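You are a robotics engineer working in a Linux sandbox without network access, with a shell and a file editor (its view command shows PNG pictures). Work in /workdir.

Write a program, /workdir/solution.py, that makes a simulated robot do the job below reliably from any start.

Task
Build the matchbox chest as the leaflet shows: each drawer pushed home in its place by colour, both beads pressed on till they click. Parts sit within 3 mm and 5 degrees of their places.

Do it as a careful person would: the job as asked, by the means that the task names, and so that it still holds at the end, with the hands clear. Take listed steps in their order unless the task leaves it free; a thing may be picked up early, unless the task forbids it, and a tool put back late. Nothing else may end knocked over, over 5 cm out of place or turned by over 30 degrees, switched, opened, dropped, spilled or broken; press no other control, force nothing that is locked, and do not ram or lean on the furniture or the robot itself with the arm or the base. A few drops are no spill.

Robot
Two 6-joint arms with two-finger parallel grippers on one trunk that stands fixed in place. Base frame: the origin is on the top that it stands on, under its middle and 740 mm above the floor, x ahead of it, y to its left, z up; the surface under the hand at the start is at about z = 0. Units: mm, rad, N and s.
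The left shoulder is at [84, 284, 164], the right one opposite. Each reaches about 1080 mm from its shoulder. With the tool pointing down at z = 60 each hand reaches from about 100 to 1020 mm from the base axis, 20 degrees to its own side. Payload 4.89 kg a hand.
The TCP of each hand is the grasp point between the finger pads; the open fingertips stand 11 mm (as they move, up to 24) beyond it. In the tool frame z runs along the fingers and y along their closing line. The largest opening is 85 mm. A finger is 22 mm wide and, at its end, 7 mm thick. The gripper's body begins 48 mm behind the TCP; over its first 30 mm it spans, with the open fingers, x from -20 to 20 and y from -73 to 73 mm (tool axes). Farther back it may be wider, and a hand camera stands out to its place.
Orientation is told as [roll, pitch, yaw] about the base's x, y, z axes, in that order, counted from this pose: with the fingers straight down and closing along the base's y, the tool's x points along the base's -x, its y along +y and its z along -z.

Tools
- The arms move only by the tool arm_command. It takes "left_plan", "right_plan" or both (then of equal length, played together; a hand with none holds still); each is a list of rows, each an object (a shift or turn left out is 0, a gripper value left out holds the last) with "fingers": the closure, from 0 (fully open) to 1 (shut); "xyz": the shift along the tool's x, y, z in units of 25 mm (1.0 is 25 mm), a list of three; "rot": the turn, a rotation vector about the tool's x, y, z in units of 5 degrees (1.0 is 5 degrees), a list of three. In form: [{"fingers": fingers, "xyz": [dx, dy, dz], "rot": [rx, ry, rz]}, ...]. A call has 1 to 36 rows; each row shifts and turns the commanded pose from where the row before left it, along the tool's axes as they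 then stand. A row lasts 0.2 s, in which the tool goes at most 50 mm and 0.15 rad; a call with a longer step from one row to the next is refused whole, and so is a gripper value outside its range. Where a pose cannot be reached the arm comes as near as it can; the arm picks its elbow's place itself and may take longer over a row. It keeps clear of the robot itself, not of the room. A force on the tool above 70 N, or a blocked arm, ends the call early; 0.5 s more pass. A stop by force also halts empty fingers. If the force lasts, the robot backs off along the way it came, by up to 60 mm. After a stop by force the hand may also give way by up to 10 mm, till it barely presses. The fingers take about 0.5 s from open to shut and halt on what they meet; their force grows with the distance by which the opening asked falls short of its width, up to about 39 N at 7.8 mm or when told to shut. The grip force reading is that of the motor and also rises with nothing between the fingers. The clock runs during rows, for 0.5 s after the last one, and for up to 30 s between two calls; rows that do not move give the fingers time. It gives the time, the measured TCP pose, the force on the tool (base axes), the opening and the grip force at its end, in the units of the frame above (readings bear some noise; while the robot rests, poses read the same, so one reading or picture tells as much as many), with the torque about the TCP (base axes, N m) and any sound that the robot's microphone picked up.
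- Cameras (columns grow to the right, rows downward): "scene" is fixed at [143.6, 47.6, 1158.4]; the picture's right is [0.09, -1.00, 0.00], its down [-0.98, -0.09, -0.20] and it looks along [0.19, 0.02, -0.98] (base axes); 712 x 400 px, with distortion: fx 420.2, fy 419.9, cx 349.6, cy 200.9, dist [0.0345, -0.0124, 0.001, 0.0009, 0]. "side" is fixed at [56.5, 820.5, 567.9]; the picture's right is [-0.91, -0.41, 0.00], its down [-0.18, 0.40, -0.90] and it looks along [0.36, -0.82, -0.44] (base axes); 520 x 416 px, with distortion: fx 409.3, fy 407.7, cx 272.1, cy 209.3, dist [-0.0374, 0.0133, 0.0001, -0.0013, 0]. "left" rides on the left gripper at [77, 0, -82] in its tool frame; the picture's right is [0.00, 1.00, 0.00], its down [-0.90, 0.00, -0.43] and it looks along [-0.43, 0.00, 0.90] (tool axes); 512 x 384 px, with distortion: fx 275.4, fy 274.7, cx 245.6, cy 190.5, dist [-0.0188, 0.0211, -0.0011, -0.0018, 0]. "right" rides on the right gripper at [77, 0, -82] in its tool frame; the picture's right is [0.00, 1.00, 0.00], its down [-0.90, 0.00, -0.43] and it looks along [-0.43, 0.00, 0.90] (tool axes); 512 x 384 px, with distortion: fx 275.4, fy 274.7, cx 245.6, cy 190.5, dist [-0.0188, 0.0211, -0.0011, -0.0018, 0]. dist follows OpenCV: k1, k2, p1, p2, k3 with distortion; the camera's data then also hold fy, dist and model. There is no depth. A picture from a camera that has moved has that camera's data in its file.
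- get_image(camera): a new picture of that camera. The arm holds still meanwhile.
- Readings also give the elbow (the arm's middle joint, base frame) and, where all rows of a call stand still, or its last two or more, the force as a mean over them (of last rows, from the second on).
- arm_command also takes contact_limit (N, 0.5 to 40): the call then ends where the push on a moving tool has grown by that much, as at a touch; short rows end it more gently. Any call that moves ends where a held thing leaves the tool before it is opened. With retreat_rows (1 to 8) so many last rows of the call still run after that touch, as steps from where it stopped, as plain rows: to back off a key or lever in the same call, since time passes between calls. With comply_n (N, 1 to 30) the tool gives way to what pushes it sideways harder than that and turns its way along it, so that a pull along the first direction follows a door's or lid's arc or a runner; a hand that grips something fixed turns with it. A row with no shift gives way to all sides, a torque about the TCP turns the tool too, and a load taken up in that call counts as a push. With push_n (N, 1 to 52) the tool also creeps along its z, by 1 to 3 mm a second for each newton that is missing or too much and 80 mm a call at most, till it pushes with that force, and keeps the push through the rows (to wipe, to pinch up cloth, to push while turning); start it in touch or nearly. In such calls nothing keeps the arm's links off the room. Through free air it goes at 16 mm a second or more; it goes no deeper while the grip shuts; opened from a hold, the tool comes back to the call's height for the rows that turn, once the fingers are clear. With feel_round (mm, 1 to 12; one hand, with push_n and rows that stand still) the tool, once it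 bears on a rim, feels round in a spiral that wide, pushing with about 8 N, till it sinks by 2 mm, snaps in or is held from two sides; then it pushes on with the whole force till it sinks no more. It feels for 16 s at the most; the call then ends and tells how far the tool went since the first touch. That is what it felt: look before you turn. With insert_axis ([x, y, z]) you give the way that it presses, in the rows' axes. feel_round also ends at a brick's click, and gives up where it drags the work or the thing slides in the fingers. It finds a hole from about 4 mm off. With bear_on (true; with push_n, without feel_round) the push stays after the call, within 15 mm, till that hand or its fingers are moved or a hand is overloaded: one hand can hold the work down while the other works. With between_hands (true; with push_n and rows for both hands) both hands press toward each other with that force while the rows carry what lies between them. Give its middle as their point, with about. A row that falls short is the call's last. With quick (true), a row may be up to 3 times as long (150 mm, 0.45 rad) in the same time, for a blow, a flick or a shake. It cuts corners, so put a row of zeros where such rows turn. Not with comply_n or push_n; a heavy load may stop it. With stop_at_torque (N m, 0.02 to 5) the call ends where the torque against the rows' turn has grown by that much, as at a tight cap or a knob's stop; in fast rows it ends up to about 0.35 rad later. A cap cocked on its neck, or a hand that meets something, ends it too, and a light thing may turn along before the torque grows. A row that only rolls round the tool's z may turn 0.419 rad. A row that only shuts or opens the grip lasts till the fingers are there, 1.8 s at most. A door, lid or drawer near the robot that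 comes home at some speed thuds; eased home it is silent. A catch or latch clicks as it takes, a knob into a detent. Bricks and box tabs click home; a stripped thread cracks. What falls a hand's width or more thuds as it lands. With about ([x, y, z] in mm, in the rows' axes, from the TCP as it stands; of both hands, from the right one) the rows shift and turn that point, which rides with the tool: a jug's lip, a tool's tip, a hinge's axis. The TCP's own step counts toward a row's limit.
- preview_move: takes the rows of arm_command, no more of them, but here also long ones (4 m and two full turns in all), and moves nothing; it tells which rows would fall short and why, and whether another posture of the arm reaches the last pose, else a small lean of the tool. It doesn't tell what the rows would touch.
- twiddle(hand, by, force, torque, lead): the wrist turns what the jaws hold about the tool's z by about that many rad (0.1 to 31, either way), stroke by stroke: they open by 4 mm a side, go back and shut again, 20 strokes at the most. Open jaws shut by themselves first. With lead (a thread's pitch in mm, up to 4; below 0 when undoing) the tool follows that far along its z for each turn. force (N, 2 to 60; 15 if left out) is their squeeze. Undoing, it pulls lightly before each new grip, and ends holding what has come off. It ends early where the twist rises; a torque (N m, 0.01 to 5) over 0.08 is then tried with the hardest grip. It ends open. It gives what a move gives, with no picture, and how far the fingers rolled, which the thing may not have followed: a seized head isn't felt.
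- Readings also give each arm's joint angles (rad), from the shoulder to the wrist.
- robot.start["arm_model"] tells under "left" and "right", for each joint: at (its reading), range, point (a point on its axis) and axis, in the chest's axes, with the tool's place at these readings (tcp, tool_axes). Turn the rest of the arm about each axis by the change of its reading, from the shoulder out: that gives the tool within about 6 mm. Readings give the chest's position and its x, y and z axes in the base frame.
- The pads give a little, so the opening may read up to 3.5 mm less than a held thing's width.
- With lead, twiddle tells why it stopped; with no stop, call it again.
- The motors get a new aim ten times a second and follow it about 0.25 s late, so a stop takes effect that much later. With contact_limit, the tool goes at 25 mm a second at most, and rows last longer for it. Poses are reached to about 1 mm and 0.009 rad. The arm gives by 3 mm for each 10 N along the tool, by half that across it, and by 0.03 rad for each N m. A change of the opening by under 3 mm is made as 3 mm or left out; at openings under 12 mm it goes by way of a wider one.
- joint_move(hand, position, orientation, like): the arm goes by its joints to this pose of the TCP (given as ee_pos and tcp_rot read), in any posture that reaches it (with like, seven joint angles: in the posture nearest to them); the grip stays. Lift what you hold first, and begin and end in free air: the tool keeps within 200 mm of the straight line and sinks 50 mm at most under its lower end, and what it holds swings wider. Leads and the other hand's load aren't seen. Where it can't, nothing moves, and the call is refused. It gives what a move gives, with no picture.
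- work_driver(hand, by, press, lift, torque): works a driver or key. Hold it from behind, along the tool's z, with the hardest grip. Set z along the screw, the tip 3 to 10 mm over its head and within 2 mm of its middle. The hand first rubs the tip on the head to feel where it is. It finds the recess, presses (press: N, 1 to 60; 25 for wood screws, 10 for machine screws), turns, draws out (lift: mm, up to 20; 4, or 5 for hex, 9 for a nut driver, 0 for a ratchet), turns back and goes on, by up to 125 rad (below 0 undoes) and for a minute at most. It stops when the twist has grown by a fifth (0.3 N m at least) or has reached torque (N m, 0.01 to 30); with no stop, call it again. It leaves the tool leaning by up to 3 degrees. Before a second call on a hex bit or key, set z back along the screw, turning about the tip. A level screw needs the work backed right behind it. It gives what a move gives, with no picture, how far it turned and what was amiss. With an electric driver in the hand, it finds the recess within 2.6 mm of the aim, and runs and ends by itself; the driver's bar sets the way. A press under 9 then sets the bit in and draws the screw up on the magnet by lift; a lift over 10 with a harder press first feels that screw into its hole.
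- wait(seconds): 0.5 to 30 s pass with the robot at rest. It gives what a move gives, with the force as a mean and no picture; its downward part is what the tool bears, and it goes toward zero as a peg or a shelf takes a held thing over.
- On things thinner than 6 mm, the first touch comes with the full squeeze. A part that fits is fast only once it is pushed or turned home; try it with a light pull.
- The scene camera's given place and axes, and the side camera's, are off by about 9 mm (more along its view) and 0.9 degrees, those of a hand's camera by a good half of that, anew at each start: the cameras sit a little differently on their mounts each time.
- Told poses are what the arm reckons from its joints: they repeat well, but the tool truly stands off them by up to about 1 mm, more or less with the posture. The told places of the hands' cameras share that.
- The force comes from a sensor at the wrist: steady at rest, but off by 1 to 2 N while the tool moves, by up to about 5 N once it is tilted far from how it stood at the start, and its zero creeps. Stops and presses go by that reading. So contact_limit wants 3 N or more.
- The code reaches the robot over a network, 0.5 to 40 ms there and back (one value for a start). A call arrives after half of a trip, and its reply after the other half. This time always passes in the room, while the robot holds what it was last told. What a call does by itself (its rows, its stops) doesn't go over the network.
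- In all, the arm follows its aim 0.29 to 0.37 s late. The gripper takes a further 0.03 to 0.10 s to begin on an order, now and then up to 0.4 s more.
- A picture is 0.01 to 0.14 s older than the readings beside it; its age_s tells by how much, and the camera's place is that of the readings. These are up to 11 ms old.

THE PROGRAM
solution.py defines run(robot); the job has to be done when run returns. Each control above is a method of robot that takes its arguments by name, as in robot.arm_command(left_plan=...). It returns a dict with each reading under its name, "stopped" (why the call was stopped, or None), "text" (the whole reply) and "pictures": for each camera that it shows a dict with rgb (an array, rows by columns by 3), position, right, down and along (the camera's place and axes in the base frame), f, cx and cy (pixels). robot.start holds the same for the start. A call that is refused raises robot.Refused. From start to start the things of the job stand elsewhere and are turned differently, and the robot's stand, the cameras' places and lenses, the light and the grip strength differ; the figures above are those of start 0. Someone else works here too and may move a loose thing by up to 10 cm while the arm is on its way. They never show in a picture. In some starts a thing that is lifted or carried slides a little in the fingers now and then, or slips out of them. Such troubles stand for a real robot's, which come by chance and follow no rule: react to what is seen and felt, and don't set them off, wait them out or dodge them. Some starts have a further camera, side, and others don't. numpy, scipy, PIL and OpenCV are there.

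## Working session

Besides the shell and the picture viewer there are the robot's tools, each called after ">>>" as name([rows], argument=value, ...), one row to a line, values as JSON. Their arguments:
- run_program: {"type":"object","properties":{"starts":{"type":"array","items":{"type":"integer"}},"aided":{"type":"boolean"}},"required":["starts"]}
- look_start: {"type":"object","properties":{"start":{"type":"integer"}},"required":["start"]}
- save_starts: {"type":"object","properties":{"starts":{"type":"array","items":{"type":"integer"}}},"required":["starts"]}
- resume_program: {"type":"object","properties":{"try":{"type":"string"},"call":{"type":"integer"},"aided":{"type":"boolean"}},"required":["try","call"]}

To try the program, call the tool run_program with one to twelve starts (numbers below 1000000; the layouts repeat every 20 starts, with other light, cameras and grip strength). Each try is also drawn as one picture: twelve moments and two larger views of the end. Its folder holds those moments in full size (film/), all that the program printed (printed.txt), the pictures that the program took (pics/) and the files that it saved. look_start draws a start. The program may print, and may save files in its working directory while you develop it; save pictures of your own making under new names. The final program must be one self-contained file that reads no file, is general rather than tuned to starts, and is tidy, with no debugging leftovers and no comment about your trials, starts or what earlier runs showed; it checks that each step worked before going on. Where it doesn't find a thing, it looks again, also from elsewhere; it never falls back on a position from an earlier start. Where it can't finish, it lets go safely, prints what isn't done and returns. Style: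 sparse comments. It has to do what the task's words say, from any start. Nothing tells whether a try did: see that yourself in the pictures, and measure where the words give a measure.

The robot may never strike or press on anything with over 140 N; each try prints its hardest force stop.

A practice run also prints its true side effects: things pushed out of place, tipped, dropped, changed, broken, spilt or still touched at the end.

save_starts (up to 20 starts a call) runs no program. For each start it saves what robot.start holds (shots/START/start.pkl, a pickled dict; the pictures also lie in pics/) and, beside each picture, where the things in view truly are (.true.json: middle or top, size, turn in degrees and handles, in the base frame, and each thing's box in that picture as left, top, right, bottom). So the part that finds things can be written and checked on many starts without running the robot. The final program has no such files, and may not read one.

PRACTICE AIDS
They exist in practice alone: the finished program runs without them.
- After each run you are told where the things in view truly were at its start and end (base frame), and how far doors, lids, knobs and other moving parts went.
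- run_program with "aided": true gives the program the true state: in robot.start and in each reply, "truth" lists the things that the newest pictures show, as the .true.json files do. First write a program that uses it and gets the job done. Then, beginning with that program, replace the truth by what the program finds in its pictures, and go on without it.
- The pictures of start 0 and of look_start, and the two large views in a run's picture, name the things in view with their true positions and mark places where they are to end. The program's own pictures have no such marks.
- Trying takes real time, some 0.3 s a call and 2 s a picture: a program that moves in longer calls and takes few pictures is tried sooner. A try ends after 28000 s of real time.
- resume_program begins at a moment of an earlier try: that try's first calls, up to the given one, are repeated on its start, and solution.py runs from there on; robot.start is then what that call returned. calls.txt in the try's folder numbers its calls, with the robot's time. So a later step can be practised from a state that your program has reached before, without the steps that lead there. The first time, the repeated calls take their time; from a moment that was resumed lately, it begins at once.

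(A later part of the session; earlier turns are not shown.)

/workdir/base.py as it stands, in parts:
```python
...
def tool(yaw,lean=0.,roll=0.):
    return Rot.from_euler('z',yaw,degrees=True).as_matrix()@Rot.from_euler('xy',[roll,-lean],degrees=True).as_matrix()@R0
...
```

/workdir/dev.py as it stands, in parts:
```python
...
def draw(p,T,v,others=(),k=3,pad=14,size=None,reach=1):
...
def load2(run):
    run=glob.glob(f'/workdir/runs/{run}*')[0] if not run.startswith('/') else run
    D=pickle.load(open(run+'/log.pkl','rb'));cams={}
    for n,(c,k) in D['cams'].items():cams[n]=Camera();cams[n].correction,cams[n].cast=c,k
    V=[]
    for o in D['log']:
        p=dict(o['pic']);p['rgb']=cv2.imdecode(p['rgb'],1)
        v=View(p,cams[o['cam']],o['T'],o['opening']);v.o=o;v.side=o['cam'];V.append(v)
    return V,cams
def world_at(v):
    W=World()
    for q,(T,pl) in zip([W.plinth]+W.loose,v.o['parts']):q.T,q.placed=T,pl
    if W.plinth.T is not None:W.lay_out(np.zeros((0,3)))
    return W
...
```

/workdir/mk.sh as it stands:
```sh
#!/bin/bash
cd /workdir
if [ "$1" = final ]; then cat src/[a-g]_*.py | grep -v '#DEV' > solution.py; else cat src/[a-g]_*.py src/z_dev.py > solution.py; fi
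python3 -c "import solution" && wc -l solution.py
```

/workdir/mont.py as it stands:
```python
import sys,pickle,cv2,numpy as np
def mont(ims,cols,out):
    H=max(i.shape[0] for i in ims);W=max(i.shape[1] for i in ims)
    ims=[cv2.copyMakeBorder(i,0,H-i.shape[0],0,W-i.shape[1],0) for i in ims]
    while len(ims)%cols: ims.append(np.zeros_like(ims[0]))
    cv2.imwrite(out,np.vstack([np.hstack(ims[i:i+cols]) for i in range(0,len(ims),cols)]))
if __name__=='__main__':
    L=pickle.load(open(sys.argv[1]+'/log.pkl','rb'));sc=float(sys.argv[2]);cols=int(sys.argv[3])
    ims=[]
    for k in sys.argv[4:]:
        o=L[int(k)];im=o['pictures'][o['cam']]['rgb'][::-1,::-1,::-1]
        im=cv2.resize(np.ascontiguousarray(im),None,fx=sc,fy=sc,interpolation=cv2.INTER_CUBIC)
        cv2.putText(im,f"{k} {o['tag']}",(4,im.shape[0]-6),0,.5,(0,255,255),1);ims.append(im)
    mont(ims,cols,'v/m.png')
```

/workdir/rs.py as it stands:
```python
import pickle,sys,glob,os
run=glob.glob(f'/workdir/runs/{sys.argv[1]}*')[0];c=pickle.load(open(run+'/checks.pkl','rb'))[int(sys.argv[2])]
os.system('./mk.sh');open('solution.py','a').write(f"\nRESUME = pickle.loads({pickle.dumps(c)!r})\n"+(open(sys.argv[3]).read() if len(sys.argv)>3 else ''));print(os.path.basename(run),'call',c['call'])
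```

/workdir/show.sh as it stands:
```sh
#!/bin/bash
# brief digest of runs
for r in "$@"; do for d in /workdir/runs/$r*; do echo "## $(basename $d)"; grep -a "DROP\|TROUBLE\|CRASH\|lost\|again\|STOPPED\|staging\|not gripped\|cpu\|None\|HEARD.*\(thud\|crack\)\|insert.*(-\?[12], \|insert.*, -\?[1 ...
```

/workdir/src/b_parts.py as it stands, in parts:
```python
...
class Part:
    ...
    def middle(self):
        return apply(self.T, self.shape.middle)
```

>>> run_program(starts=[1,4,6,9,12,3], aided=true)

```text
start 1: the program ran to its end; ended at 4146 s after 3724 calls; force stops 1, the hardest at 70 N; side effects: none; picture: runs/017_start1/film.png
truly, at the start (base frame, mm): chest storey middle [493.0, 41.0, 26.0], turned 93.0 degrees; matchbox drawer middle [476.0, -288.0, 22.0], turned -156.0 degrees; matchbox drawer middle [439.0, -362.0, 22.0], turned -90.0 degrees; chest storey middle [376.0, 75.0, 26.0], turned -90.0 degrees; matchbox drawer middle [409.0, -427.0, 22.0], turned 95.0 degrees; matchbox drawer middle [314.0, -270.0, 22.0], turned -90.0 degrees; chest storey middle [248.0, 40.0, 26.0], turned 38.0 degrees; matchbox drawer middle [315.0, -386.0, 22.0], turned 88.0 degrees; matchbox drawer middle [340.0, -520.0, 22.0], turned 77.0 degrees; chest top middle [391.0, 260.0, 17.0], turned -88.0 degrees; crest middle [284.0, 225.0, 33.0], turned -90.0 degrees; corner bead middle [190.0, -124.0, 8.0], turned -82.0 degrees; corner bead middle [293.0, -197.0, 20.0], turned -65.0 degrees; chest kit leaflet middle [646.0, -113.0, 133.0], turned -91.0 degrees; windmill kit board middle [584.0, -120.0, 729.0], turned -90.0 degrees; chest plinth middle [389.0, -120.0, 68.0], turned -90.0 degrees
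truly, at the end (base frame, mm): chest storey middle [390.0, -120.0, 65.0], turned -90.0 degrees; matchbox drawer middle [384.0, -145.0, 64.0], turned -90.0 degrees; matchbox drawer middle [384.0, -94.0, 91.0], turned -90.0 degrees; chest storey middle [390.0, -120.0, 92.0], turned -90.0 degrees; matchbox drawer middle [389.0, -449.0, 22.0], turned -90.0 degrees; matchbox drawer middle [384.0, -95.0, 37.0], turned -90.0 degrees; chest storey middle [390.0, -120.0, 38.0], turned -90.0 degrees; matchbox drawer middle [384.0, -145.0, 37.0], turned -90.0 degrees; matchbox drawer middle [384.0, -95.0, 64.0], turned -90.0 degrees; chest top middle [390.0, -119.0, 110.0], turned -90.0 degrees; crest middle [533.0, 209.0, 11.0], turned -89.0 degrees; corner bead middle [389.0, -177.0, 122.0], turned -112.0 degrees; corner bead middle [389.0, -62.0, 122.0], turned -96.0 degrees; beech block middle [284.0, -695.0, 14.0], turned -90.0 degrees; stain bottle middle [164.0, -682.0, 39.0], turned -90.0 degrees; wax brush middle [169.0, -762.0, 45.0], turned -90.0 degrees
crest: the crest doesn't go in
crest: the crest doesn't go in
crest: the left arm was stopped in row 3 (left hand): the force on the tool changed by as much as was asked; the commanded pose now lies on the row's line, as far along as the tool got
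crest: the crest slipped out of the fingers
crest: a crest is not to be seen
crest: a crest is not to be seen
crest: a crest is not to be seen
crest: a crest is not to be seen
crest: a crest is not to be seen
crest: a crest is not to be seen
crest: a crest is not to be seen
crest: a crest is not to be seen
crest: the crest is out of reach
crest: the crest is out of reach
crest: the crest is out of reach
crest: the crest is out of reach
crest: the crest is out of reach
crest: the crest is out of reach
crest: the crest is out of reach
crest: the crest is out of reach
crest: the crest is out of reach
crest: the crest is out of reach
crest: the crest is out of reach
Not done: crest, red drawer of storey 3.

start 4: the program ran to its end; ended at 2041 s after 2291 calls; force stops 0; side effects: none; picture: runs/017_start4/film.png
truly, at the start (base frame, mm): chest storey middle [474.0, 75.0, 26.0], turned -90.0 degrees; matchbox drawer middle [421.0, -258.0, 22.0], turned 47.0 degrees; matchbox drawer middle [452.0, -370.0, 22.0], turned -136.0 degrees; chest storey middle [376.0, 75.0, 26.0], turned -90.0 degrees; matchbox drawer middle [437.0, -530.0, 22.0], turned -88.0 degrees; matchbox drawer middle [290.0, -291.0, 22.0], turned -109.0 degrees; chest storey middle [292.0, 20.0, 26.0], turned 80.0 degrees; matchbox drawer middle [314.0, -362.0, 22.0], turned -90.0 degrees; matchbox drawer middle [279.0, -462.0, 22.0], turned -76.0 degrees; chest top middle [495.0, 284.0, 17.0], turned -115.0 degrees; crest middle [284.0, 225.0, 33.0], turned -90.0 degrees; corner bead middle [164.0, -92.0, 8.0], turned -34.0 degrees; corner bead middle [176.0, -192.0, 8.0], turned 113.0 degrees; chest kit leaflet middle [646.0, -136.0, 133.0], turned -88.0 degrees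; chest plinth middle [389.0, -120.0, 68.0], turned -90.0 degrees; chest kit board middle [374.0, -120.0, 11.0], turned -90.0 degrees
truly, at the end (base frame, mm): chest storey middle [390.0, -119.0, 92.0], turned -90.0 degrees; matchbox drawer middle [384.0, -144.0, 64.0], turned -90.0 degrees; matchbox drawer middle [384.0, -145.0, 37.0], turned -90.0 degrees; chest storey middle [390.0, -119.0, 65.0], turned -90.0 degrees; matchbox drawer middle [384.0, -94.0, 64.0], turned -90.0 degrees; matchbox drawer middle [384.0, -94.0, 37.0], turned -90.0 degrees; chest storey middle [390.0, -119.0, 38.0], turned -90.0 degrees; matchbox drawer middle [384.0, -94.0, 91.0], turned -90.0 degrees; matchbox drawer middle [384.0, -144.0, 91.0], turned -90.0 degrees; chest top middle [390.0, -120.0, 110.0], turned -90.0 degrees; crest middle [408.0, -120.0, 126.0], turned 90.0 degrees; corner bead middle [389.0, -62.0, 122.0], turned -99.0 degrees; corner bead middle [389.0, -177.0, 122.0], turned 81.0 degrees; beech block middle [284.0, -695.0, 14.0], turned -90.0 degrees; stain bottle middle [164.0, -682.0, 39.0], turned -90.0 degrees; wax brush middle [169.0, -762.0, 45.0], turned -90.0 degrees
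The chest is built.

start 6: the program ran to its end; ended at 975 s after 1872 calls; force stops 0; side effects: none; picture: runs/017_start6/film.png
truly, at the start (base frame, mm): chest storey middle [424.0, 75.0, 26.0], turned -90.0 degrees; matchbox drawer middle [428.0, -226.0, 22.0], turned 108.0 degrees; matchbox drawer middle [341.0, -379.0, 22.0], turned -159.0 degrees; chest storey middle [326.0, 75.0, 26.0], turned -90.0 degrees; matchbox drawer middle [389.0, -454.0, 22.0], turned -90.0 degrees; matchbox drawer middle [257.0, -188.0, 22.0], turned -180.0 degrees; chest storey middle [114.0, 122.0, 20.0], turned 153.0 degrees; matchbox drawer middle [237.0, -289.0, 22.0], turned -38.0 degrees; matchbox drawer middle [228.0, -489.0, 22.0], turned -122.0 degrees; chest top middle [433.0, 295.0, 17.0], turned 163.0 degrees; crest middle [234.0, 225.0, 33.0], turned -90.0 degrees; corner bead middle [209.0, -26.0, 20.0], turned 71.0 degrees; corner bead middle [179.0, -109.0, 20.0], turned -170.0 degrees; chest kit leaflet middle [598.0, -137.0, 133.0], turned -89.0 degrees; chest plinth middle [339.0, -120.0, 68.0], turned -90.0 degrees; chest kit board middle [324.0, -120.0, 11.0], turned -90.0 degrees
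truly, at the end (base frame, mm): chest storey middle [339.0, -120.0, 65.0], turned -90.0 degrees; matchbox drawer middle [334.0, -95.0, 37.0], turned -90.0 degrees; matchbox drawer middle [359.0, 140.0, 22.0], turned -91.0 degrees; chest storey middle [340.0, -120.0, 38.0], turned -90.0 degrees; matchbox drawer middle [389.0, -453.0, 22.0], turned -90.0 degrees; matchbox drawer middle [265.0, -198.0, 22.0], turned 178.0 degrees; chest storey middle [339.0, -120.0, 92.0], turned -90.0 degrees; matchbox drawer middle [258.0, -141.0, 30.0], turned -104.0 degrees; matchbox drawer middle [228.0, -489.0, 22.0], turned -122.0 degrees; chest top middle [339.0, -119.0, 110.0], turned -90.0 degrees; crest middle [357.0, -119.0, 126.0], turned -90.0 degrees; corner bead middle [339.0, -62.0, 122.0], turned 70.0 degrees; corner bead middle [339.0, -177.0, 122.0], turned 130.0 degrees; beech block middle [234.0, -695.0, 14.0], turned -90.0 degrees; stain bottle middle [114.0, -682.0, 39.0], turned -90.0 degrees; burnisher middle [39.0, -682.0, 39.0], turned -90.0 degrees
 storey 3: the left arm finds no way to [ 216. -340.   65.]
green drawer of storey 3: the left arm finds no way to [ 216. -340.   65.]
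green drawer of storey 3: the left arm finds no way to [ 216. -340.   65.]
green drawer of storey 3: the left arm finds no way to [ 216. -340.   65.]
green drawer of storey 3: the left arm finds no way to [ 216. -340.   65.]
green drawer of storey 3: the left arm finds no way to [ 216. -340.   65.]
green drawer of storey 3: the left arm finds no way to [ 216. -340.   65.]
green drawer of storey 3: the left arm finds no way to [ 216. -340.   65.]
green drawer of storey 3: the left arm finds no way to [ 216. -340.   65.]
green drawer of storey 3: the left arm finds no way to [ 216. -340.   65.]
green drawer of storey 3: the left arm finds no way to [ 216. -340.   65.]
green drawer of storey 3: the left arm finds no way to [ 216. -340.   65.]
green drawer of storey 3: the left arm finds no way to [ 216. -340.   65.]
green drawer of storey 3: the left arm finds no way to [ 216. -340.   65.]
green drawer of storey 3: the left arm finds no way to [ 216. -340.   65.]
green drawer of storey 3: the left arm finds no way to [ 216. -340.   65.]
red drawer of storey 3: the left arm finds no way to [ 216. -340.   65.]
red drawer of storey 3: the left arm finds no way to [ 216. -340.   65.]
red drawer of storey 3: the left arm finds no way to [ 216. -340.   65.]
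red drawer of storey 3: the left arm finds no way to [ 216. -340.   65.]
red drawer of storey 3: the left arm finds no way to [ 216. -340.   65.]
red drawer of storey 3: the left arm finds no way to [ 216. -340.   65.]
red drawer of storey 3: the left arm finds no way to [ 216. -340.   65.]
red drawer of storey 3: the left arm finds no way to [ 216. -340.   65.]
red drawer of storey 3: the left arm finds no way to [ 216. -340.   65.]
red drawer of storey 3: the left arm finds no way to [ 216. -340.   65.]
red drawer of storey 3: the left arm finds no way to [ 216. -340.   65.]
red drawer of storey 3: the left arm finds no way to [ 216. -340.   65.]
red drawer of storey 3: the left arm finds no way to [ 216. -340.   65.]
red drawer of storey 3: the left arm finds no way to [ 216. -340.   65.]
red drawer of storey 3: the left arm finds no way to [ 216. -340.   65.]
red drawer of storey 3: the left arm finds no way to [ 216. -340.   65.]
Not done: right bead, green drawer of storey 1, red drawer of storey 2, blue drawer of storey 2, green drawer of storey 3, red drawer of storey 3.

start 9: the program ran to its end; ended at 2115 s after 1713 calls; force stops 0; side effects: none; picture: runs/017_start9/film.png
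truly, at the start (base frame, mm): chest storey middle [474.0, 75.0, 26.0], turned -90.0 degrees; matchbox drawer middle [487.0, -274.0, 22.0], turned 169.0 degrees; matchbox drawer middle [451.0, -397.0, 22.0], turned -72.0 degrees; chest storey middle [376.0, 75.0, 26.0], turned -90.0 degrees; matchbox drawer middle [435.0, -520.0, 22.0], turned -54.0 degrees; matchbox drawer middle [280.0, -237.0, 22.0], turned -27.0 degrees; chest storey middle [174.0, 66.0, 20.0], turned -5.0 degrees; matchbox drawer middle [319.0, -414.0, 22.0], turned -143.0 degrees; matchbox drawer middle [319.0, -506.0, 22.0], turned -106.0 degrees; chest top middle [361.0, 259.0, 17.0], turned 99.0 degrees; crest middle [284.0, 225.0, 33.0], turned -90.0 degrees; corner bead middle [239.0, -148.0, 20.0], turned 78.0 degrees; corner bead middle [214.0, -217.0, 8.0], turned -128.0 degrees; chest kit leaflet middle [644.0, -106.0, 133.0], turned -88.0 degrees; chest plinth middle [389.0, -120.0, 68.0], turned -90.0 degrees; chest kit board middle [374.0, -120.0, 11.0], turned -90.0 degrees
truly, at the end (base frame, mm): chest storey middle [390.0, -120.0, 38.0], turned -90.0 degrees; matchbox drawer middle [384.0, -145.0, 64.0], turned -90.0 degrees; matchbox drawer middle [383.0, -95.0, 91.0], turned -90.0 degrees; chest storey middle [390.0, -120.0, 92.0], turned -90.0 degrees; matchbox drawer middle [384.0, -95.0, 64.0], turned -90.0 degrees; matchbox drawer middle [384.0, -94.0, 37.0], turned -90.0 degrees; chest storey middle [390.0, -120.0, 65.0], turned -90.0 degrees; matchbox drawer middle [383.0, -145.0, 37.0], turned -90.0 degrees; matchbox drawer middle [384.0, -145.0, 91.0], turned -90.0 degrees; chest top middle [390.0, -120.0, 110.0], turned -90.0 degrees; crest middle [408.0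, -120.0, 126.0], turned -90.0 degrees; corner bead middle [389.0, -62.0, 122.0], turned 48.0 degrees; corner bead middle [389.0, -177.0, 122.0], turned 133.0 degrees; beech block middle [284.0, -695.0, 14.0], turned -90.0 degrees; stain bottle middle [164.0, -682.0, 39.0], turned -90.0 degrees; oil bottle middle [97.0, -762.0, 36.0], turned -90.0 degrees
right bead: the bead is not in its seat
The chest is built.

start 12: the program ran to its end; ended at 1446 s after 1244 calls; force stops 0; side effects: none; picture: runs/017_start12/film.png
truly, at the start (base frame, mm): chest storey middle [423.0, -27.0, 26.0], turned -91.0 degrees; matchbox drawer middle [390.0, -260.0, 22.0], turned 12.0 degrees; matchbox drawer middle [389.0, -362.0, 22.0], turned -90.0 degrees; chest storey middle [326.0, 75.0, 26.0], turned -90.0 degrees; matchbox drawer middle [425.0, -497.0, 22.0], turned 43.0 degrees; matchbox drawer middle [249.0, -245.0, 22.0], turned -127.0 degrees; chest storey middle [148.0, 117.0, 22.0], turned -133.0 degrees; matchbox drawer middle [269.0, -340.0, 22.0], turned 176.0 degrees; matchbox drawer middle [272.0, -529.0, 22.0], turned 89.0 degrees; chest top middle [342.0, 261.0, 17.0], turned -47.0 degrees; crest middle [234.0, 225.0, 33.0], turned -90.0 degrees; corner bead middle [142.0, -45.0, 9.0], turned -2.0 degrees; corner bead middle [130.0, -168.0, 8.0], turned 149.0 degrees; chest kit leaflet middle [589.0, -120.0, 133.0], turned -90.0 degrees; chest plinth middle [339.0, -120.0, 68.0], turned -90.0 degrees; chest kit board middle [324.0, -120.0, 11.0], turned -90.0 degrees
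truly, at the end (base frame, mm): chest storey middle [340.0, -119.0, 65.0], turned -90.0 degrees; matchbox drawer middle [334.0, -145.0, 64.0], turned -90.0 degrees; matchbox drawer middle [334.0, -94.0, 91.0], turned -90.0 degrees; chest storey middle [340.0, -119.0, 92.0], turned -90.0 degrees; matchbox drawer middle [334.0, -94.0, 64.0], turned -90.0 degrees; matchbox drawer middle [334.0, -95.0, 37.0], turned -90.0 degrees; chest storey middle [340.0, -120.0, 38.0], turned -90.0 degrees; matchbox drawer middle [334.0, -146.0, 37.0], turned -90.0 degrees; matchbox drawer middle [334.0, -144.0, 91.0], turned -90.0 degrees; chest top middle [340.0, -119.0, 110.0], turned -90.0 degrees; crest middle [358.0, -119.0, 126.0], turned -90.0 degrees; corner bead middle [339.0, -177.0, 122.0], turned 20.0 degrees; corner bead middle [339.0, -62.0, 122.0], turned 89.0 degrees; beech block middle [234.0, -695.0, 14.0], turned -90.0 degrees; stain bottle middle [114.0, -682.0, 39.0], turned -90.0 degrees; wax brush middle [119.0, -762.0, 45.0], turned -90.0 degrees
top: the top slipped out of the fingers
The chest is built.

start 3: the program ran to its end; ended at 1189 s after 939 calls; force stops 0; side effects: none; picture: runs/017_start3/film.png
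truly, at the start (base frame, mm): chest storey middle [474.0, 75.0, 26.0], turned -90.0 degrees; matchbox drawer middle [422.0, -270.0, 22.0], turned -113.0 degrees; matchbox drawer middle [467.0, -378.0, 22.0], turned -172.0 degrees; chest storey middle [351.0, 59.0, 26.0], turned 163.0 degrees; matchbox drawer middle [376.0, -529.0, 22.0], turned 149.0 degrees; matchbox drawer middle [288.0, -234.0, 22.0], turned 14.0 degrees; chest storey middle [190.0, 107.0, 22.0], turned -152.0 degrees; matchbox drawer middle [314.0, -362.0, 22.0], turned -90.0 degrees; matchbox drawer middle [293.0, -490.0, 22.0], turned 2.0 degrees; chest top middle [421.0, 283.0, 17.0], turned 65.0 degrees; crest middle [284.0, 225.0, 33.0], turned -90.0 degrees; corner bead middle [187.0, -93.0, 8.0], turned 94.0 degrees; corner bead middle [244.0, -174.0, 20.0], turned -4.0 degrees; chest kit leaflet middle [639.0, -120.0, 133.0], turned -90.0 degrees; chest plinth middle [389.0, -120.0, 68.0], turned -90.0 degrees; chest kit board middle [374.0, -120.0, 11.0], turned -90.0 degrees
truly, at the end (base frame, mm): chest storey middle [390.0, -120.0, 92.0], turned -90.0 degrees; matchbox drawer middle [384.0, -145.0, 64.0], turned -90.0 degrees; matchbox drawer middle [384.0, -145.0, 37.0], turned -90.0 degrees; chest storey middle [390.0, -120.0, 65.0], turned -90.0 degrees; matchbox drawer middle [384.0, -95.0, 64.0], turned -90.0 degrees; matchbox drawer middle [384.0, -95.0, 37.0], turned -90.0 degrees; chest storey middle [390.0, -120.0, 38.0], turned -90.0 degrees; matchbox drawer middle [384.0, -95.0, 91.0], turned -90.0 degrees; matchbox drawer middle [384.0, -145.0, 91.0], turned -90.0 degrees; chest top middle [390.0, -120.0, 110.0], turned -90.0 degrees; crest middle [408.0, -120.0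, 126.0], turned -90.0 degrees; corner bead middle [389.0, -177.0, 122.0], turned -162.0 degrees; corner bead middle [389.0, -62.0, 122.0], turned -33.0 degrees; beech block middle [284.0, -695.0, 14.0], turned -90.0 degrees; stain bottle middle [164.0, -682.0, 39.0], turned -90.0 degrees
The chest is built.
```

```bash
cd /workdir && for s in 3 12 9 4; do W=140 ./show.sh 017_start$s | grep -av "insert" | head -24;  grep -ac "insert" runs/017_start$s/dbg.txt; done; grep -a "=====" runs/017_start4/dbg.txt | cut -c1-60
```

```text
## 017_start3
[551 679s p110] staging right [ 0. -1. -0.] [-0. -0.  0.] [384. 130.  12.]
[663 832s p123] lost red drawer [ 293.3 -490.3   22.2] y2 t1
[686 857s p127] found again red drawer [ 360.3 -437.    21.6] y-2 t0
[939 1189s p164] cpu 53
19
## 017_start12
[120 150s p36] lost storey [326.3  75.3  25.6] y-90 t0
[133 173s p40] found again storey [288.6 110.1  25.7] y-88 t0
[266 357s p67] STOPPED stopped in row 3 (left hand): the held thing left the tool; the commanded pose is now the measured one
[266 357s p67] DROP top [342.3 261.5  51.3] y-47 t0 48.0
[266 357s p67] TROUBLE the top slipped out of the fingers
[281 381s p71] found again top [341.9 262.   16.7] y-47 t0
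[455 580s p94] lost bead [141.9 -45.1   8.5] y173 t139
[469 606s p98] found again bead [136.2 -35.    8.8] y-90 t0
[492 666s p102] lost bead [136.  -36.    8.1] y-173 t90
[502 686s p105] found again bead [133.9 -12.4   7.8] y-90 t0
[883 1008s p146] staging right [-2. -0.  0.] [180.  -0.   0.] [335. 130.  12.]
[1244 1446s p193] cpu 83
15
## 017_start9
[120 150s p36] lost storey [376.5  75.1  25.4] y-90 t0
[133 172s p40] found again storey [292.9  87.1  24.9] y-89 t0
[391 493s p84] lost bead [ 214.4 -216.6    7.8] y-126 t90
[405 515s p88] found again bead [ 203.2 -219.1    7.7] y-90 t0
[445 564s p92] lost bead [ 203.5 -219.9    7.9] y-138 t90
[459 585s p96] found again bead [ 202.7 -219.3    8.2] y-90 t0
[499 635s p100] lost bead [ 202.7 -219.7    7.9] y-139 t90
[513 657s p104] found again bead [ 201.7 -218.8    8. ] y-90 t0
[553 710s p108] lost bead [ 201.6 -219.1    7.8] y-139 t90
[566 728s p112] found again bead [ 200.7 -217.2    8.6] y-90 t0
[608 793s p116] lost bead [ 201.2 -217.5    7.6] y-139 t90
[621 811s p120] found again bead [ 197.8 -216.3    7.7] y-90 t0
[689 889s p124] lost bead [ 197.9 -216.6    7.6] y-139 t90
[702 909s p128] found again bead [ 197.5 -214.5    8.3] y-90 t0
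[770 988s p132] lost bead [ 197.3 -215.     7.8] y-139 t90
[783 1009s p136] found again bead [ 190.2 -217.     8.1] y-90 t0
[862 1081s p140] lost bead [ 190.3 -217.5    7.7] y-152 t90
[876 1106s p144] found again bead [ 190.5 -217.1    7.7] y-90 t0
[955 1177s p148] lost bead [ 190.3 -217.4    7.7] y-151 t90
[969 1202s p152] found again bead [ 190.7 -216.8    8.5] y-90 t0
[1137 1398s p176] TROUBLE the bead is not in its seat
[1160 1428s p183] found again bead [ 403.7 -165.7  123.2] y-90 t0
[1448 1752s p222] staging right [-16.  -0.  -0.] [-0. -0.  0.] [385. 130.  12.]
20
## 017_start4
[570 652s p107] staging right [ 0. -0.  1.] [-0. -0.  0.] [384. 131.  12.]
[781 807s p119] staging right [14.  0.  0.] [-0. -0.  0.] [ 393. -399.   12.]
[832 845s p123] staging right [ 2. 20.  0.] [-0. 20.  0.] [264.  71.  12.]
[886 888s p127] staging right [-0. 10.  0.] [-0. 10.  0.] [ 393. -419.   12.]
[1162 1213s p161] staging right [ 0. 10.  0.] [-0. 10.  0.] [ 393. -419.   12.]
[1214 1249s p165] staging right [ 0. 10.  0.] [-0. 10.  0.] [ 393. -419.   12.]
[1266 1285s p169] staging right [-0. 10.  0.] [-0. 10.  0.] [ 393. -419.   12.]
[1318 1321s p173] staging right [-0. 10.  0.] [-0. 10.  0.] [ 393. -419.   12.]
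[1370 1357s p177] staging right [-0. 10.  0.] [-0. 10.  0.] [ 393. -419.   12.]
[1422 1393s p181] staging right [-0. 10.  0.] [-0. 10.  0.] [ 393. -419.   12.]
[1474 1429s p185] staging right [-1. 10.  0.] [-0. 10.  0.] [ 393. -419.   12.]
[1526 1464s p189] staging right [-0. 10.  0.] [-0. 10.  0.] [ 393. -419.   12.]
[1578 1500s p193] staging right [-0. 10.  0.] [-0. 10.  0.] [ 393. -419.   12.]
[1630 1536s p197] staging right [-0. 10.  0.] [-0. 10.  0.] [ 393. -419.   12.]
[1682 1572s p201] staging right [-0. 10.  0.] [-0. 10.  0.] [ 393. -419.   12.]
[1734 1608s p205] staging right [-0. 10.  0.] [-0. 10.  0.] [ 393. -419.   12.]
[1786 1643s p209] staging right [-0. 10.  0.] [-0. 10.  0.] [ 393. -419.   12.]
[1838 1679s p213] staging right [ 0. 10.  0.] [-0. 10.  0.] [ 393. -419.   12.]
[1890 1715s p217] staging right [-0. 10.  0.] [-0. 10.  0.] [ 393. -419.   12.]
[1942 1751s p221] staging right [-0. 10.  0.] [-0. 10.  0.] [ 393. -419.   12.]
[2003 1797s p228] staging right [ 0. 10.  0.] [-0. 10.  0.] [ 393. -419.   12.]
[2055 1833s p232] staging right [ 0. 10.  0.] [-0. 10.  0.] [ 393. -419.   12.]
[2107 1868s p236] staging right [-0. 10.  0.] [-0. 10.  0.] [ 393. -419.   12.]
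23
[98 110s p30] ===== 0 storey 1
[152 184s p40] ===== 1 storey 2
[187 228s p47] ===== 2 storey 3
[222 266s p54] ===== 3 top
[258 314s p61] ===== 4 left bead
[326 403s p73] ===== 5 right bead
[413 482s p85] ===== 6 crest
[460 550s p95] ===== 7 blue drawer of storey 1
[532 634s p105] ===== 8 green drawer of storey 1
[668 783s p116] ===== 9 red drawer of storey 2
[967 988s p139] ===== 10 blue drawer of storey 2
[1057 1106s p149] ===== 11 green drawer of storey 3
[1125 1192s p159] ===== 12 red drawer of storey 3
[1958 1770s p223] ===== review
```

```bash
cd /workdir && grep -a -n "===== 6" runs/017_start1/dbg.txt; awk '/===== 6/{f=1} f' runs/017_start1/dbg.txt | grep -av "settle\|best" | cut -c1-150 | head -70
```

```text
148:[411 513s p92] ===== 6 crest
[411 513s p92] ===== 6 crest
[419 526s p94] examined crest [284.3 225.   32.6] y-90 t0 0.59 2
[421 526s p94] plan left cost 0.0 19.2 [-90.  -0.   0.] [90. -0.  0.]
[431 540s p97] chest [ 389.21 -119.71   11.83] -0.24 0.76
[431 540s p97] support [-0.02 -0.03 -0.  ] -0.23 0.85
[434 547s p98] hover crest [ 0.19 -0.2   0.06] [0.28 0.02] 0.38
[437 552s p98] down [ 0.27  0.51 -0.07] [ 1.1  0.4 -0.2]
[443 563s p99] in hand crest 2 [0.07 0.52 1.16] [ 0.33 -0.   -0.01] 0.65
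[443 563s p99] in hand crest 5 [ 0.06 -1.19  3.55] [-1.66 -0.   -0.01] 0.78
[443 563s p99] SLID
[446 567s p99] insert crest (0, 0) left 3.98 short 0 [-0.24  0.31  3.98] [0.8 1.  0.6]
[450 573s p99] insert crest (1, 0) left 3.48 short 0 [0.5  0.48 3.48] [0.3 0.4 0.7]
[454 578s p99] insert crest (-1, 0) left 3.48 short 0 [-0.14  0.05  3.48] [0.4 0.  0.7]
[458 584s p99] insert crest (0, 1) left 3.77 short 0 [0.36 0.6  3.77] [0.6 0.8 0.8]
[462 589s p99] insert crest (0, -1) left 9.67 short 0 [0.56 0.02 9.67] [ 0.4  1.5 -1.9]
[464 590s p100] in hand crest 2 [-0.08  1.51  0.79] [ 0.52 -0.    0.02] 0.7
[464 590s p100] SLID
[469 597s p100] insert crest (0, 0) left 4.05 short 0 [ 0.55 -0.24  4.05] [0.5 0.3 1.3]
[475 605s p100] insert crest (1, 1) left 3.95 short 0 [0.95 0.96 3.95] [0.8 0.9 0.7]
[481 613s p100] insert crest (-1, -1) left 4.05 short 0 [-0.32 -0.82  4.05] [0.4 0.4 0.9]
[485 619s p100] insert crest (1, -1) left 4.15 short 0 [ 0.55 -1.14  4.15] [0.7 0.8 0.6]
[489 624s p100] insert crest (-1, 1) left 12.35 short 0 [-0.15  1.26 12.35] [0.4 0.8 0.9]
[491 625s p101] in hand crest 2 [0.24 0.15 0.76] [ 0.31  0.   -0.04] 0.62
[494 630s p101] insert crest (0, 0) left 3.95 short 0 [-0.04  0.06  3.95] [0.8 1.1 1. ]
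[498 635s p101] insert crest (2, 0) left 4.15 short 0 [1.36 0.26 4.15] [ 0.8 -0.1  0.8]
[502 640s p101] insert crest (-2, 0) left 12.35 short 0 [-0.94 -0.04 12.35] [0.3 1.3 0.9]
[506 645s p101] insert crest (0, 2) left 12.45 short 0 [-0.14  1.84 12.45] [1.  0.4 1. ]
[516 658s p101] insert crest (0, -2) left 3.85 short 0 [ 0.2  -1.74  3.85] [0.6 1.5 0.5]
[517 660s p101] TROUBLE the crest doesn't go in
[520 667s p102] in hand crest 2 [ 0.28  0.85 -0.89] [ 1.7   0.01 -0.04] 0.76
[531 684s p104] examined crest [404.2 130.3  32.8] y-90 t0 0.73 2
[533 684s p104] plan left cost 0.0 19.2 [-90.  -0.   0.] [90.  0. -0.]
[543 698s p107] chest [ 389.71 -120.55   11.85] -0.43 0.71
[543 698s p107] support [-0.01 -0.03 -0.  ] -0.44 0.85
[546 705s p108] hover crest [0.02 0.23 0.06] [0.24 0.04] 0.86
[549 710s p108] down [-0.4  -0.33  0.84] [ 1.   1.  -0.7]
[555 721s p109] in hand crest 2 [0.04 1.03 1.  ] [ 0.42  0.   -0.01] 0.64
[555 721s p109] in hand crest 5 [ 0.03 -0.94  3.44] [-1.7  0.  -0. ] 0.75
[555 721s p109] SLID
[558 725s p109] insert crest (0, 0) left 3.95 short 0 [-0.42  0.51  3.95] [ 1.3  0.6 -0.2]
[562 731s p109] insert crest (1, 0) left 3.74 short 0 [0.5  0.33 3.74] [1.1 0.5 1.2]
[566 736s p109] insert crest (-1, 0) left 3.84 short 0 [-0.4   0.33  3.84] [1.6 1.2 2. ]
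[570 742s p109] insert crest (0, 1) left 3.54 short 0 [0.22 1.21 3.54] [1.1 1.2 1.2]
[574 747s p109] insert crest (0, -1) left 11.94 short 0 [ 0.18 -0.58 11.94] [0.7 0.7 1.1]
[576 748s p110] in hand crest 2 [0.17 1.15 0.55] [ 0.42 -0.   -0.03] 0.55
[579 752s p110] insert crest (0, 0) left 12.14 short 0 [-0.03 -0.77 12.14] [1.  0.4 1. ]
[583 757s p110] insert crest (1, 1) left 3.55 short 0 [0.5  1.53 3.55] [2.2 0.8 1.1]
[587 762s p110] insert crest (-1, -1) left 11.94 short 0 [-0.3  -0.67 11.94] [1.3 1.2 1.2]
[591 768s p110] insert crest (1, -1) left 12.04 short 0 [ 0.5  -1.05 12.04] [1.2 0.8 0.8]
[595 773s p110] insert crest (-1, 1) left 3.54 short 0 [-0.35  0.53  3.54] [1.2 0.3 1.3]
[597 774s p111] in hand crest 2 [-0.05  0.91  0.85] [ 0.41 -0.01 -0.  ] 0.73
[600 779s p111] insert crest (0, 0) left 3.64 short 0 [0.17 0.35 3.64] [0.5 0.4 0.5]
[604 784s p111] insert crest (2, 0) left 10.04 short 0 [ 0.94  0.34 10.04] [ 1.   1.3 -0.8]
[608 789s p111] insert crest (-2, 0) left 3.44 short 0 [-0.64  0.31  3.44] [1.  1.1 0.8]
[612 795s p111] insert crest (0, 2) left 3.54 short 0 [0.22 2.21 3.54] [ 1.4 -0.1  0.9]
[616 800s p111] insert crest (0, -2) left 11.94 short 0 [ 0.04 -2.2  11.94] [1.5 0.4 1.2]
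[617 801s p111] TROUBLE the crest doesn't go in
[620 808s p112] in hand crest 2 [ 0.36  1.79 -0.74] [ 0.21  0.01 -0.05] 0.77
[620 808s p112] SLID
[631 826s p114] examined crest [403.4 129.4  32.4] y-90 t0 0.73 2
[633 826s p114] plan left cost 0.0 19.2 [-90.   0.   0.] [90.  0. -0.]
[643 840s p117] chest [ 389.74 -119.48   11.87] 0.09 0.72
[643 840s p117] support [-0.01  0.04 -0.  ] 0.1 0.83
[646 846s p118] hover crest [0.22 0.07 0.08] [0.24 0.05] 0.9
[649 852s p118] down [-0.03  0.01 -0.35] [ 1.3  0.  -0.4]
[655 862s p119] in hand crest 2 [0.02 0.98 0.96] [ 0.49  0.   -0.  ] 0.67
[655 862s p119] in hand crest 5 [ 0.04 -1.04  3.17] [ 0.76  0.   -0.  ] 0.8
[655 862s p119] SLID
[662 872s p119] insert crest (0, 0) left 5.9 short 0 [ 0.29 -0.69  5.9 ] [0.2 1.1 0.1]
[666 877s p119] insert crest (1, 0) left 6.01 short 0 [ 0.35 -0.19  6.01] [0.7 0.2 1.8]
```

```bash
cd /workdir && awk '/^\[666 /{f=1} f' runs/017_start1/dbg.txt | grep -av "best" | cut -c1-130 | head -24; cat > t18.py <<'EOF'
from dev import *
V,c=load2('017_start1');ims=[]
for i in (92,93,97,98,107,108):
    v=V[i];W=world_at(v);p=W.crest
    ims.append(draw(p,p.T,v,size=420,pad=25))
mont(ims,3,'v/m.png')
EOF
python3 t18.py
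```

```text
[666 877s p119] insert crest (1, 0) left 6.01 short 0 [ 0.35 -0.19  6.01] [0.7 0.2 1.8]
[669 881s p119] settle 0 [-0.1  0.2 -0.2] 0.16
[670 883s p119] insert crest (-1, 0) left 5.6 short 0 [-0.85  0.11  5.6 ] [1.9 0.8 0.5]
[673 887s p119] settle 0 [ 0.3 -0.3 -0.2] 0.26
[674 888s p119] insert crest (0, 1) left 5.9 short 0 [0.33 0.73 5.9 ] [1.1 0.2 0.9]
[677 892s p119] TROUBLE the left arm was stopped in row 3 (left hand): the force on the tool changed by as much as was asked; the 
[680 899s p120] in hand crest 2 [0.06 0.04 0.57] [ 0.33  0.01 -0.  ] 0.72
[680 899s p120] in hand crest 5 [ 0.06  2.42 -2.55] [-0.24  0.   -0.01] 0.83
[680 899s p120] SLID
[691 916s p122] examined crest [404.3 129.2  32.4] y-90 t0 0.74 2
[693 916s p122] plan left cost 0.0 19.2 [-90.  -0.  -0.] [-90.  -0.   0.]
[702 925s p125] chest [ 389.78 -120.24   11.67] 0.17 0.72
[702 925s p125] support [ 0.01 -0.01 -0.  ] 0.18 0.78
[705 928s p126] hover crest [0.05 0.02 0.09] [0.1  0.06] 0.88
[708 934s p126] down [ 0.18 -0.09 -0.62] [ 1.1  0.1 -0.8]
[713 939s p126] STOPPED stopped in row 5 (left hand): the held thing left the tool; the commanded pose is now the measured one
[713 939s p126] DROP crest [404.6  94.8 160.1] y-90 t0 0.0
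[713 939s p126] TROUBLE the crest slipped out of the fingers
[782 1057s p146] found again crest None
[836 1145s p162] TROUBLE a crest is not to be seen
[890 1234s p178] TROUBLE a crest is not to be seen
[936 1312s p191] reach right [ 288. -451.  229.   30.    4.   -9.] (row 5: the arm would meet the robot's body; short by 3.0 mm an
[937 1312s p191] reach right [ 288. -451.  229.   30.    4.   -9.] (row 5: the arm would meet the robot's body; short by 3.0 mm an
[938 1312s p191] reach right [ 288. -451.  229.   30.    4.   -9.] (row 13: the arm would meet the robot's body; short by 19.0 mm Traceback (most recent call last):
  File "/workdir/t18.py", line 5, in <module>
    ims.append(draw(p,p.T,v,size=420,pad=25))
               ~~~~^^^^^^^^^^^^^^^^^^^^^^^^^
  File "/workdir/dev.py", line 30, in draw
    im=cv2.resize(np.ascontiguousarray(v.rgb[lo[1]:hi[1],lo[0]:hi[0],::-1]),None,fx=k,fy=k,interpolation=cv2.INTER_CUBIC)
cv2.error: OpenCV(4.12.0) /io/opencv/modules/imgproc/src/resize.cpp:4211: error: (-215:Assertion failed) inv_scale_x > 0 in function 'resize'
```

View /workdir/v/m.png

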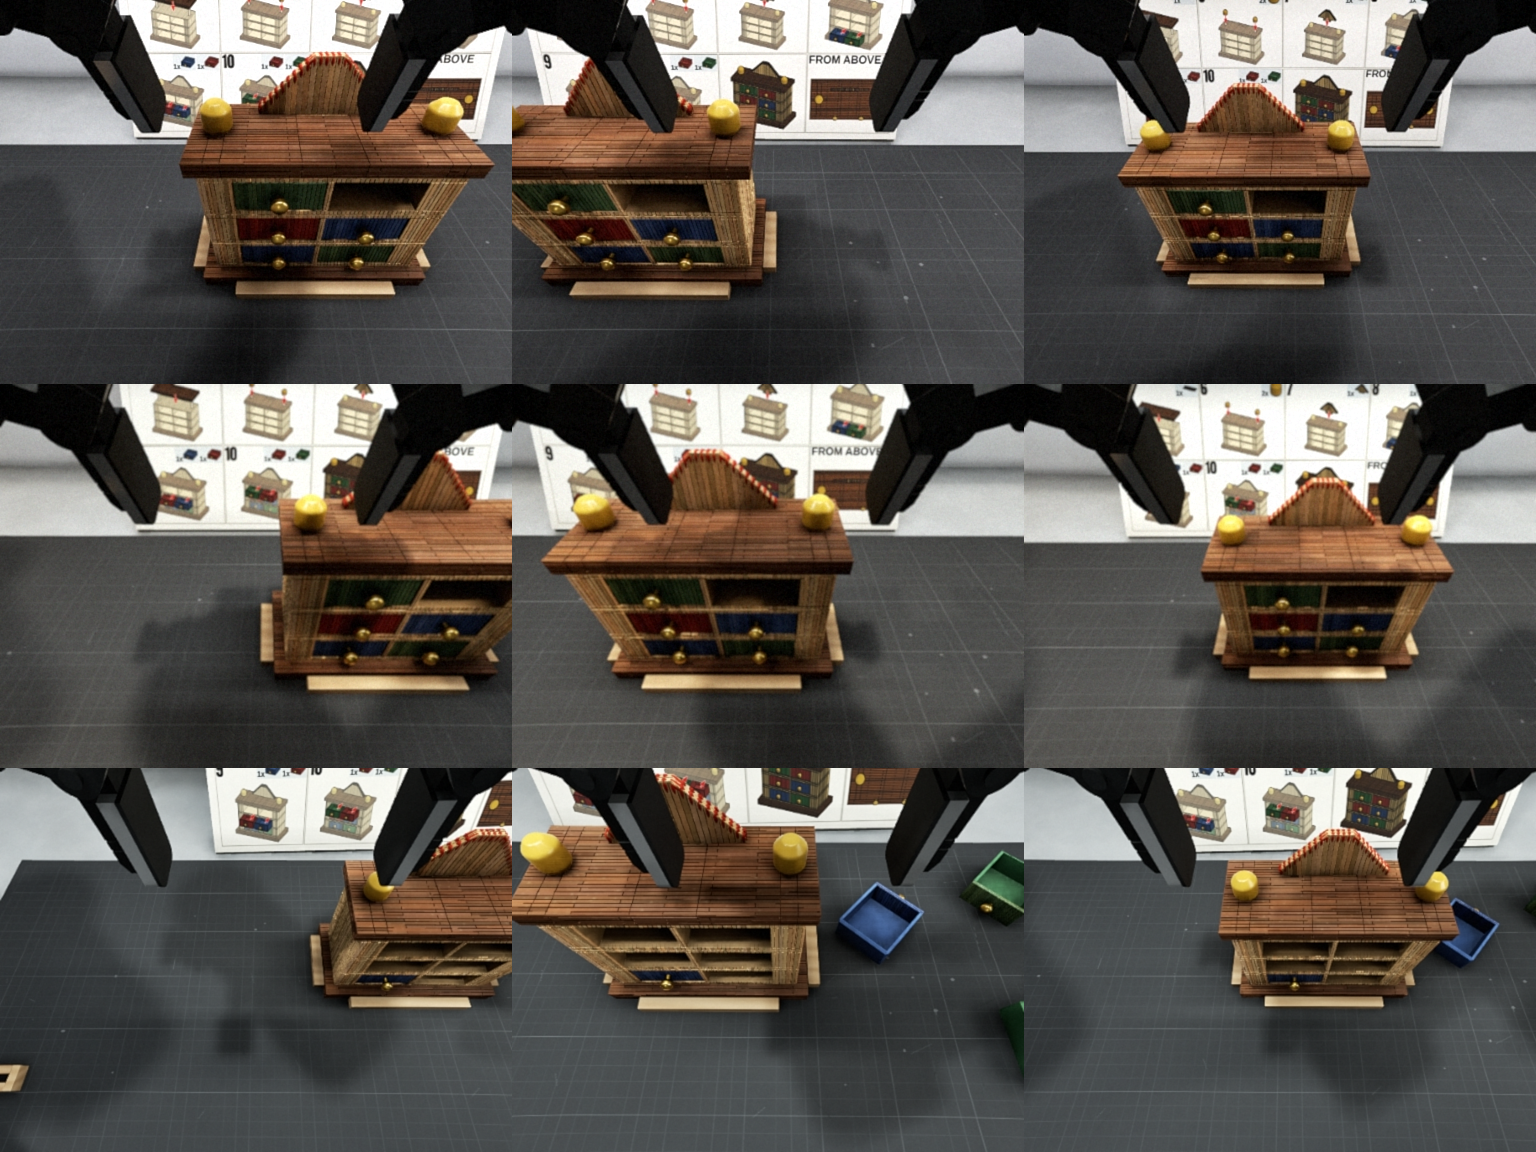

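```bash
cd /workdir && cat > t18.py <<'EOF'
from dev import *
V,c=load2('017_start1');ims=[]
for i in (92,93,97,98,102,108):
    v=V[i];W=world_at(v);p=W.crest
    try:ims.append(draw(p,p.T,v,size=400,pad=25))
    except Exception:print(i)
mont(ims,3,'v/m.png')
EOF
python3 t18.py
```

```text
98
108/workdir/dev.py:29: RuntimeWarning: divide by zero encountered in scalar divide
  if size:k=size/max(hi-lo)
```

View /workdir/v/m.png

```text
read_image /workdir/v/m.png failed: ret.returncode=1, ret.stderr=b'convert: the picture is 22971x800 pixels; each side may be at most 4096\n'
```

```bash
cd /workdir && cat > t18.py <<'EOF'
from dev import *
V,c=load2('017_start1');ims=[];print(len(V))
for i in range(91,110):
    v=V[i];W=world_at(v);p=W.crest
    print(i,v.o['call'],v.o['held'],v.tool[:3,3],None if p.T is None else p.middle.round(1))
EOF
python3 t18.py
```

```text
193
91 412 None [169.5 -45.8  72.2] [234.1 225.4  36.6]
92 416 None [169.2 -43.9  72. ] [234.1 225.4  36.6]
93 420 None [140.6 -43.6 124.6] [234.1 225.4  36.6]
94 460 None [164.  -73.6 237.9] [234.1 225.4  36.6]
95 463 None [170.4  -8.8 237.3] [234.1 225.4  36.6]
96 466 None [236.3 -15.5 238.1] [234.1 225.4  36.6]
97 469 None [228.8 -81.6 238.1] [234.1 225.4  36.6]
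98 472 None [127.6 -35.2  75.9] [234.1 225.4  36.6]
99 475 None [164.2 -36.2  70. ] [234.1 225.4  36.6]
100 479 None [164.1 -35.4  69.9] [234.1 225.4  36.6]
101 483 None [134.6 -34.6 123.7] [234.1 225.4  36.6]
102 496 None [174.4 -77.5 237.3] [234.1 225.4  36.6]
103 499 None [199.2  12.7 237.1] [234.1 225.4  36.6]
104 502 None [241.5 -61.2 237.2] [234.1 225.4  36.6]
105 505 None [126.2 -12.9  75. ] [234.1 225.4  36.6]
106 508 None [160.9 -12.8  69.4] [234.1 225.4  36.6]
107 512 None [161.3 -11.5  69.3] [234.1 225.4  36.6]
108 516 None [131.4 -12.7 122.8] [234.1 225.4  36.6]
109 521 None [ 380.5 -118.8  164.5] [234.1 225.4  36.6]
```

```bash
cd /workdir && sed -i "s|run=glob.glob(f'/workdir/runs/{run}\*')\[0\]|run=sorted(glob.glob(f'/workdir/runs/{run}*'))[0]|" dev.py && sed -i "s|run=glob.glob(f'/workdir/runs/{sys.argv\[1\]}\*')\[0\]|run=sorted(glob.glob(f'/workdir/runs/{sys.argv[1]}*'))[0]|" rs.py && cat > t18.py <<'EOF'
from dev import *
V,c=load2('017_start1');ims=[]
for i in (92,93,97,98,102,108):
    v=V[i];W=world_at(v);p=W.crest
    ims.append(draw(p,p.T,v,size=400,pad=25))
mont(ims,3,'v/m.png')
EOF
python3 t18.py
```

```text
(no output)
```

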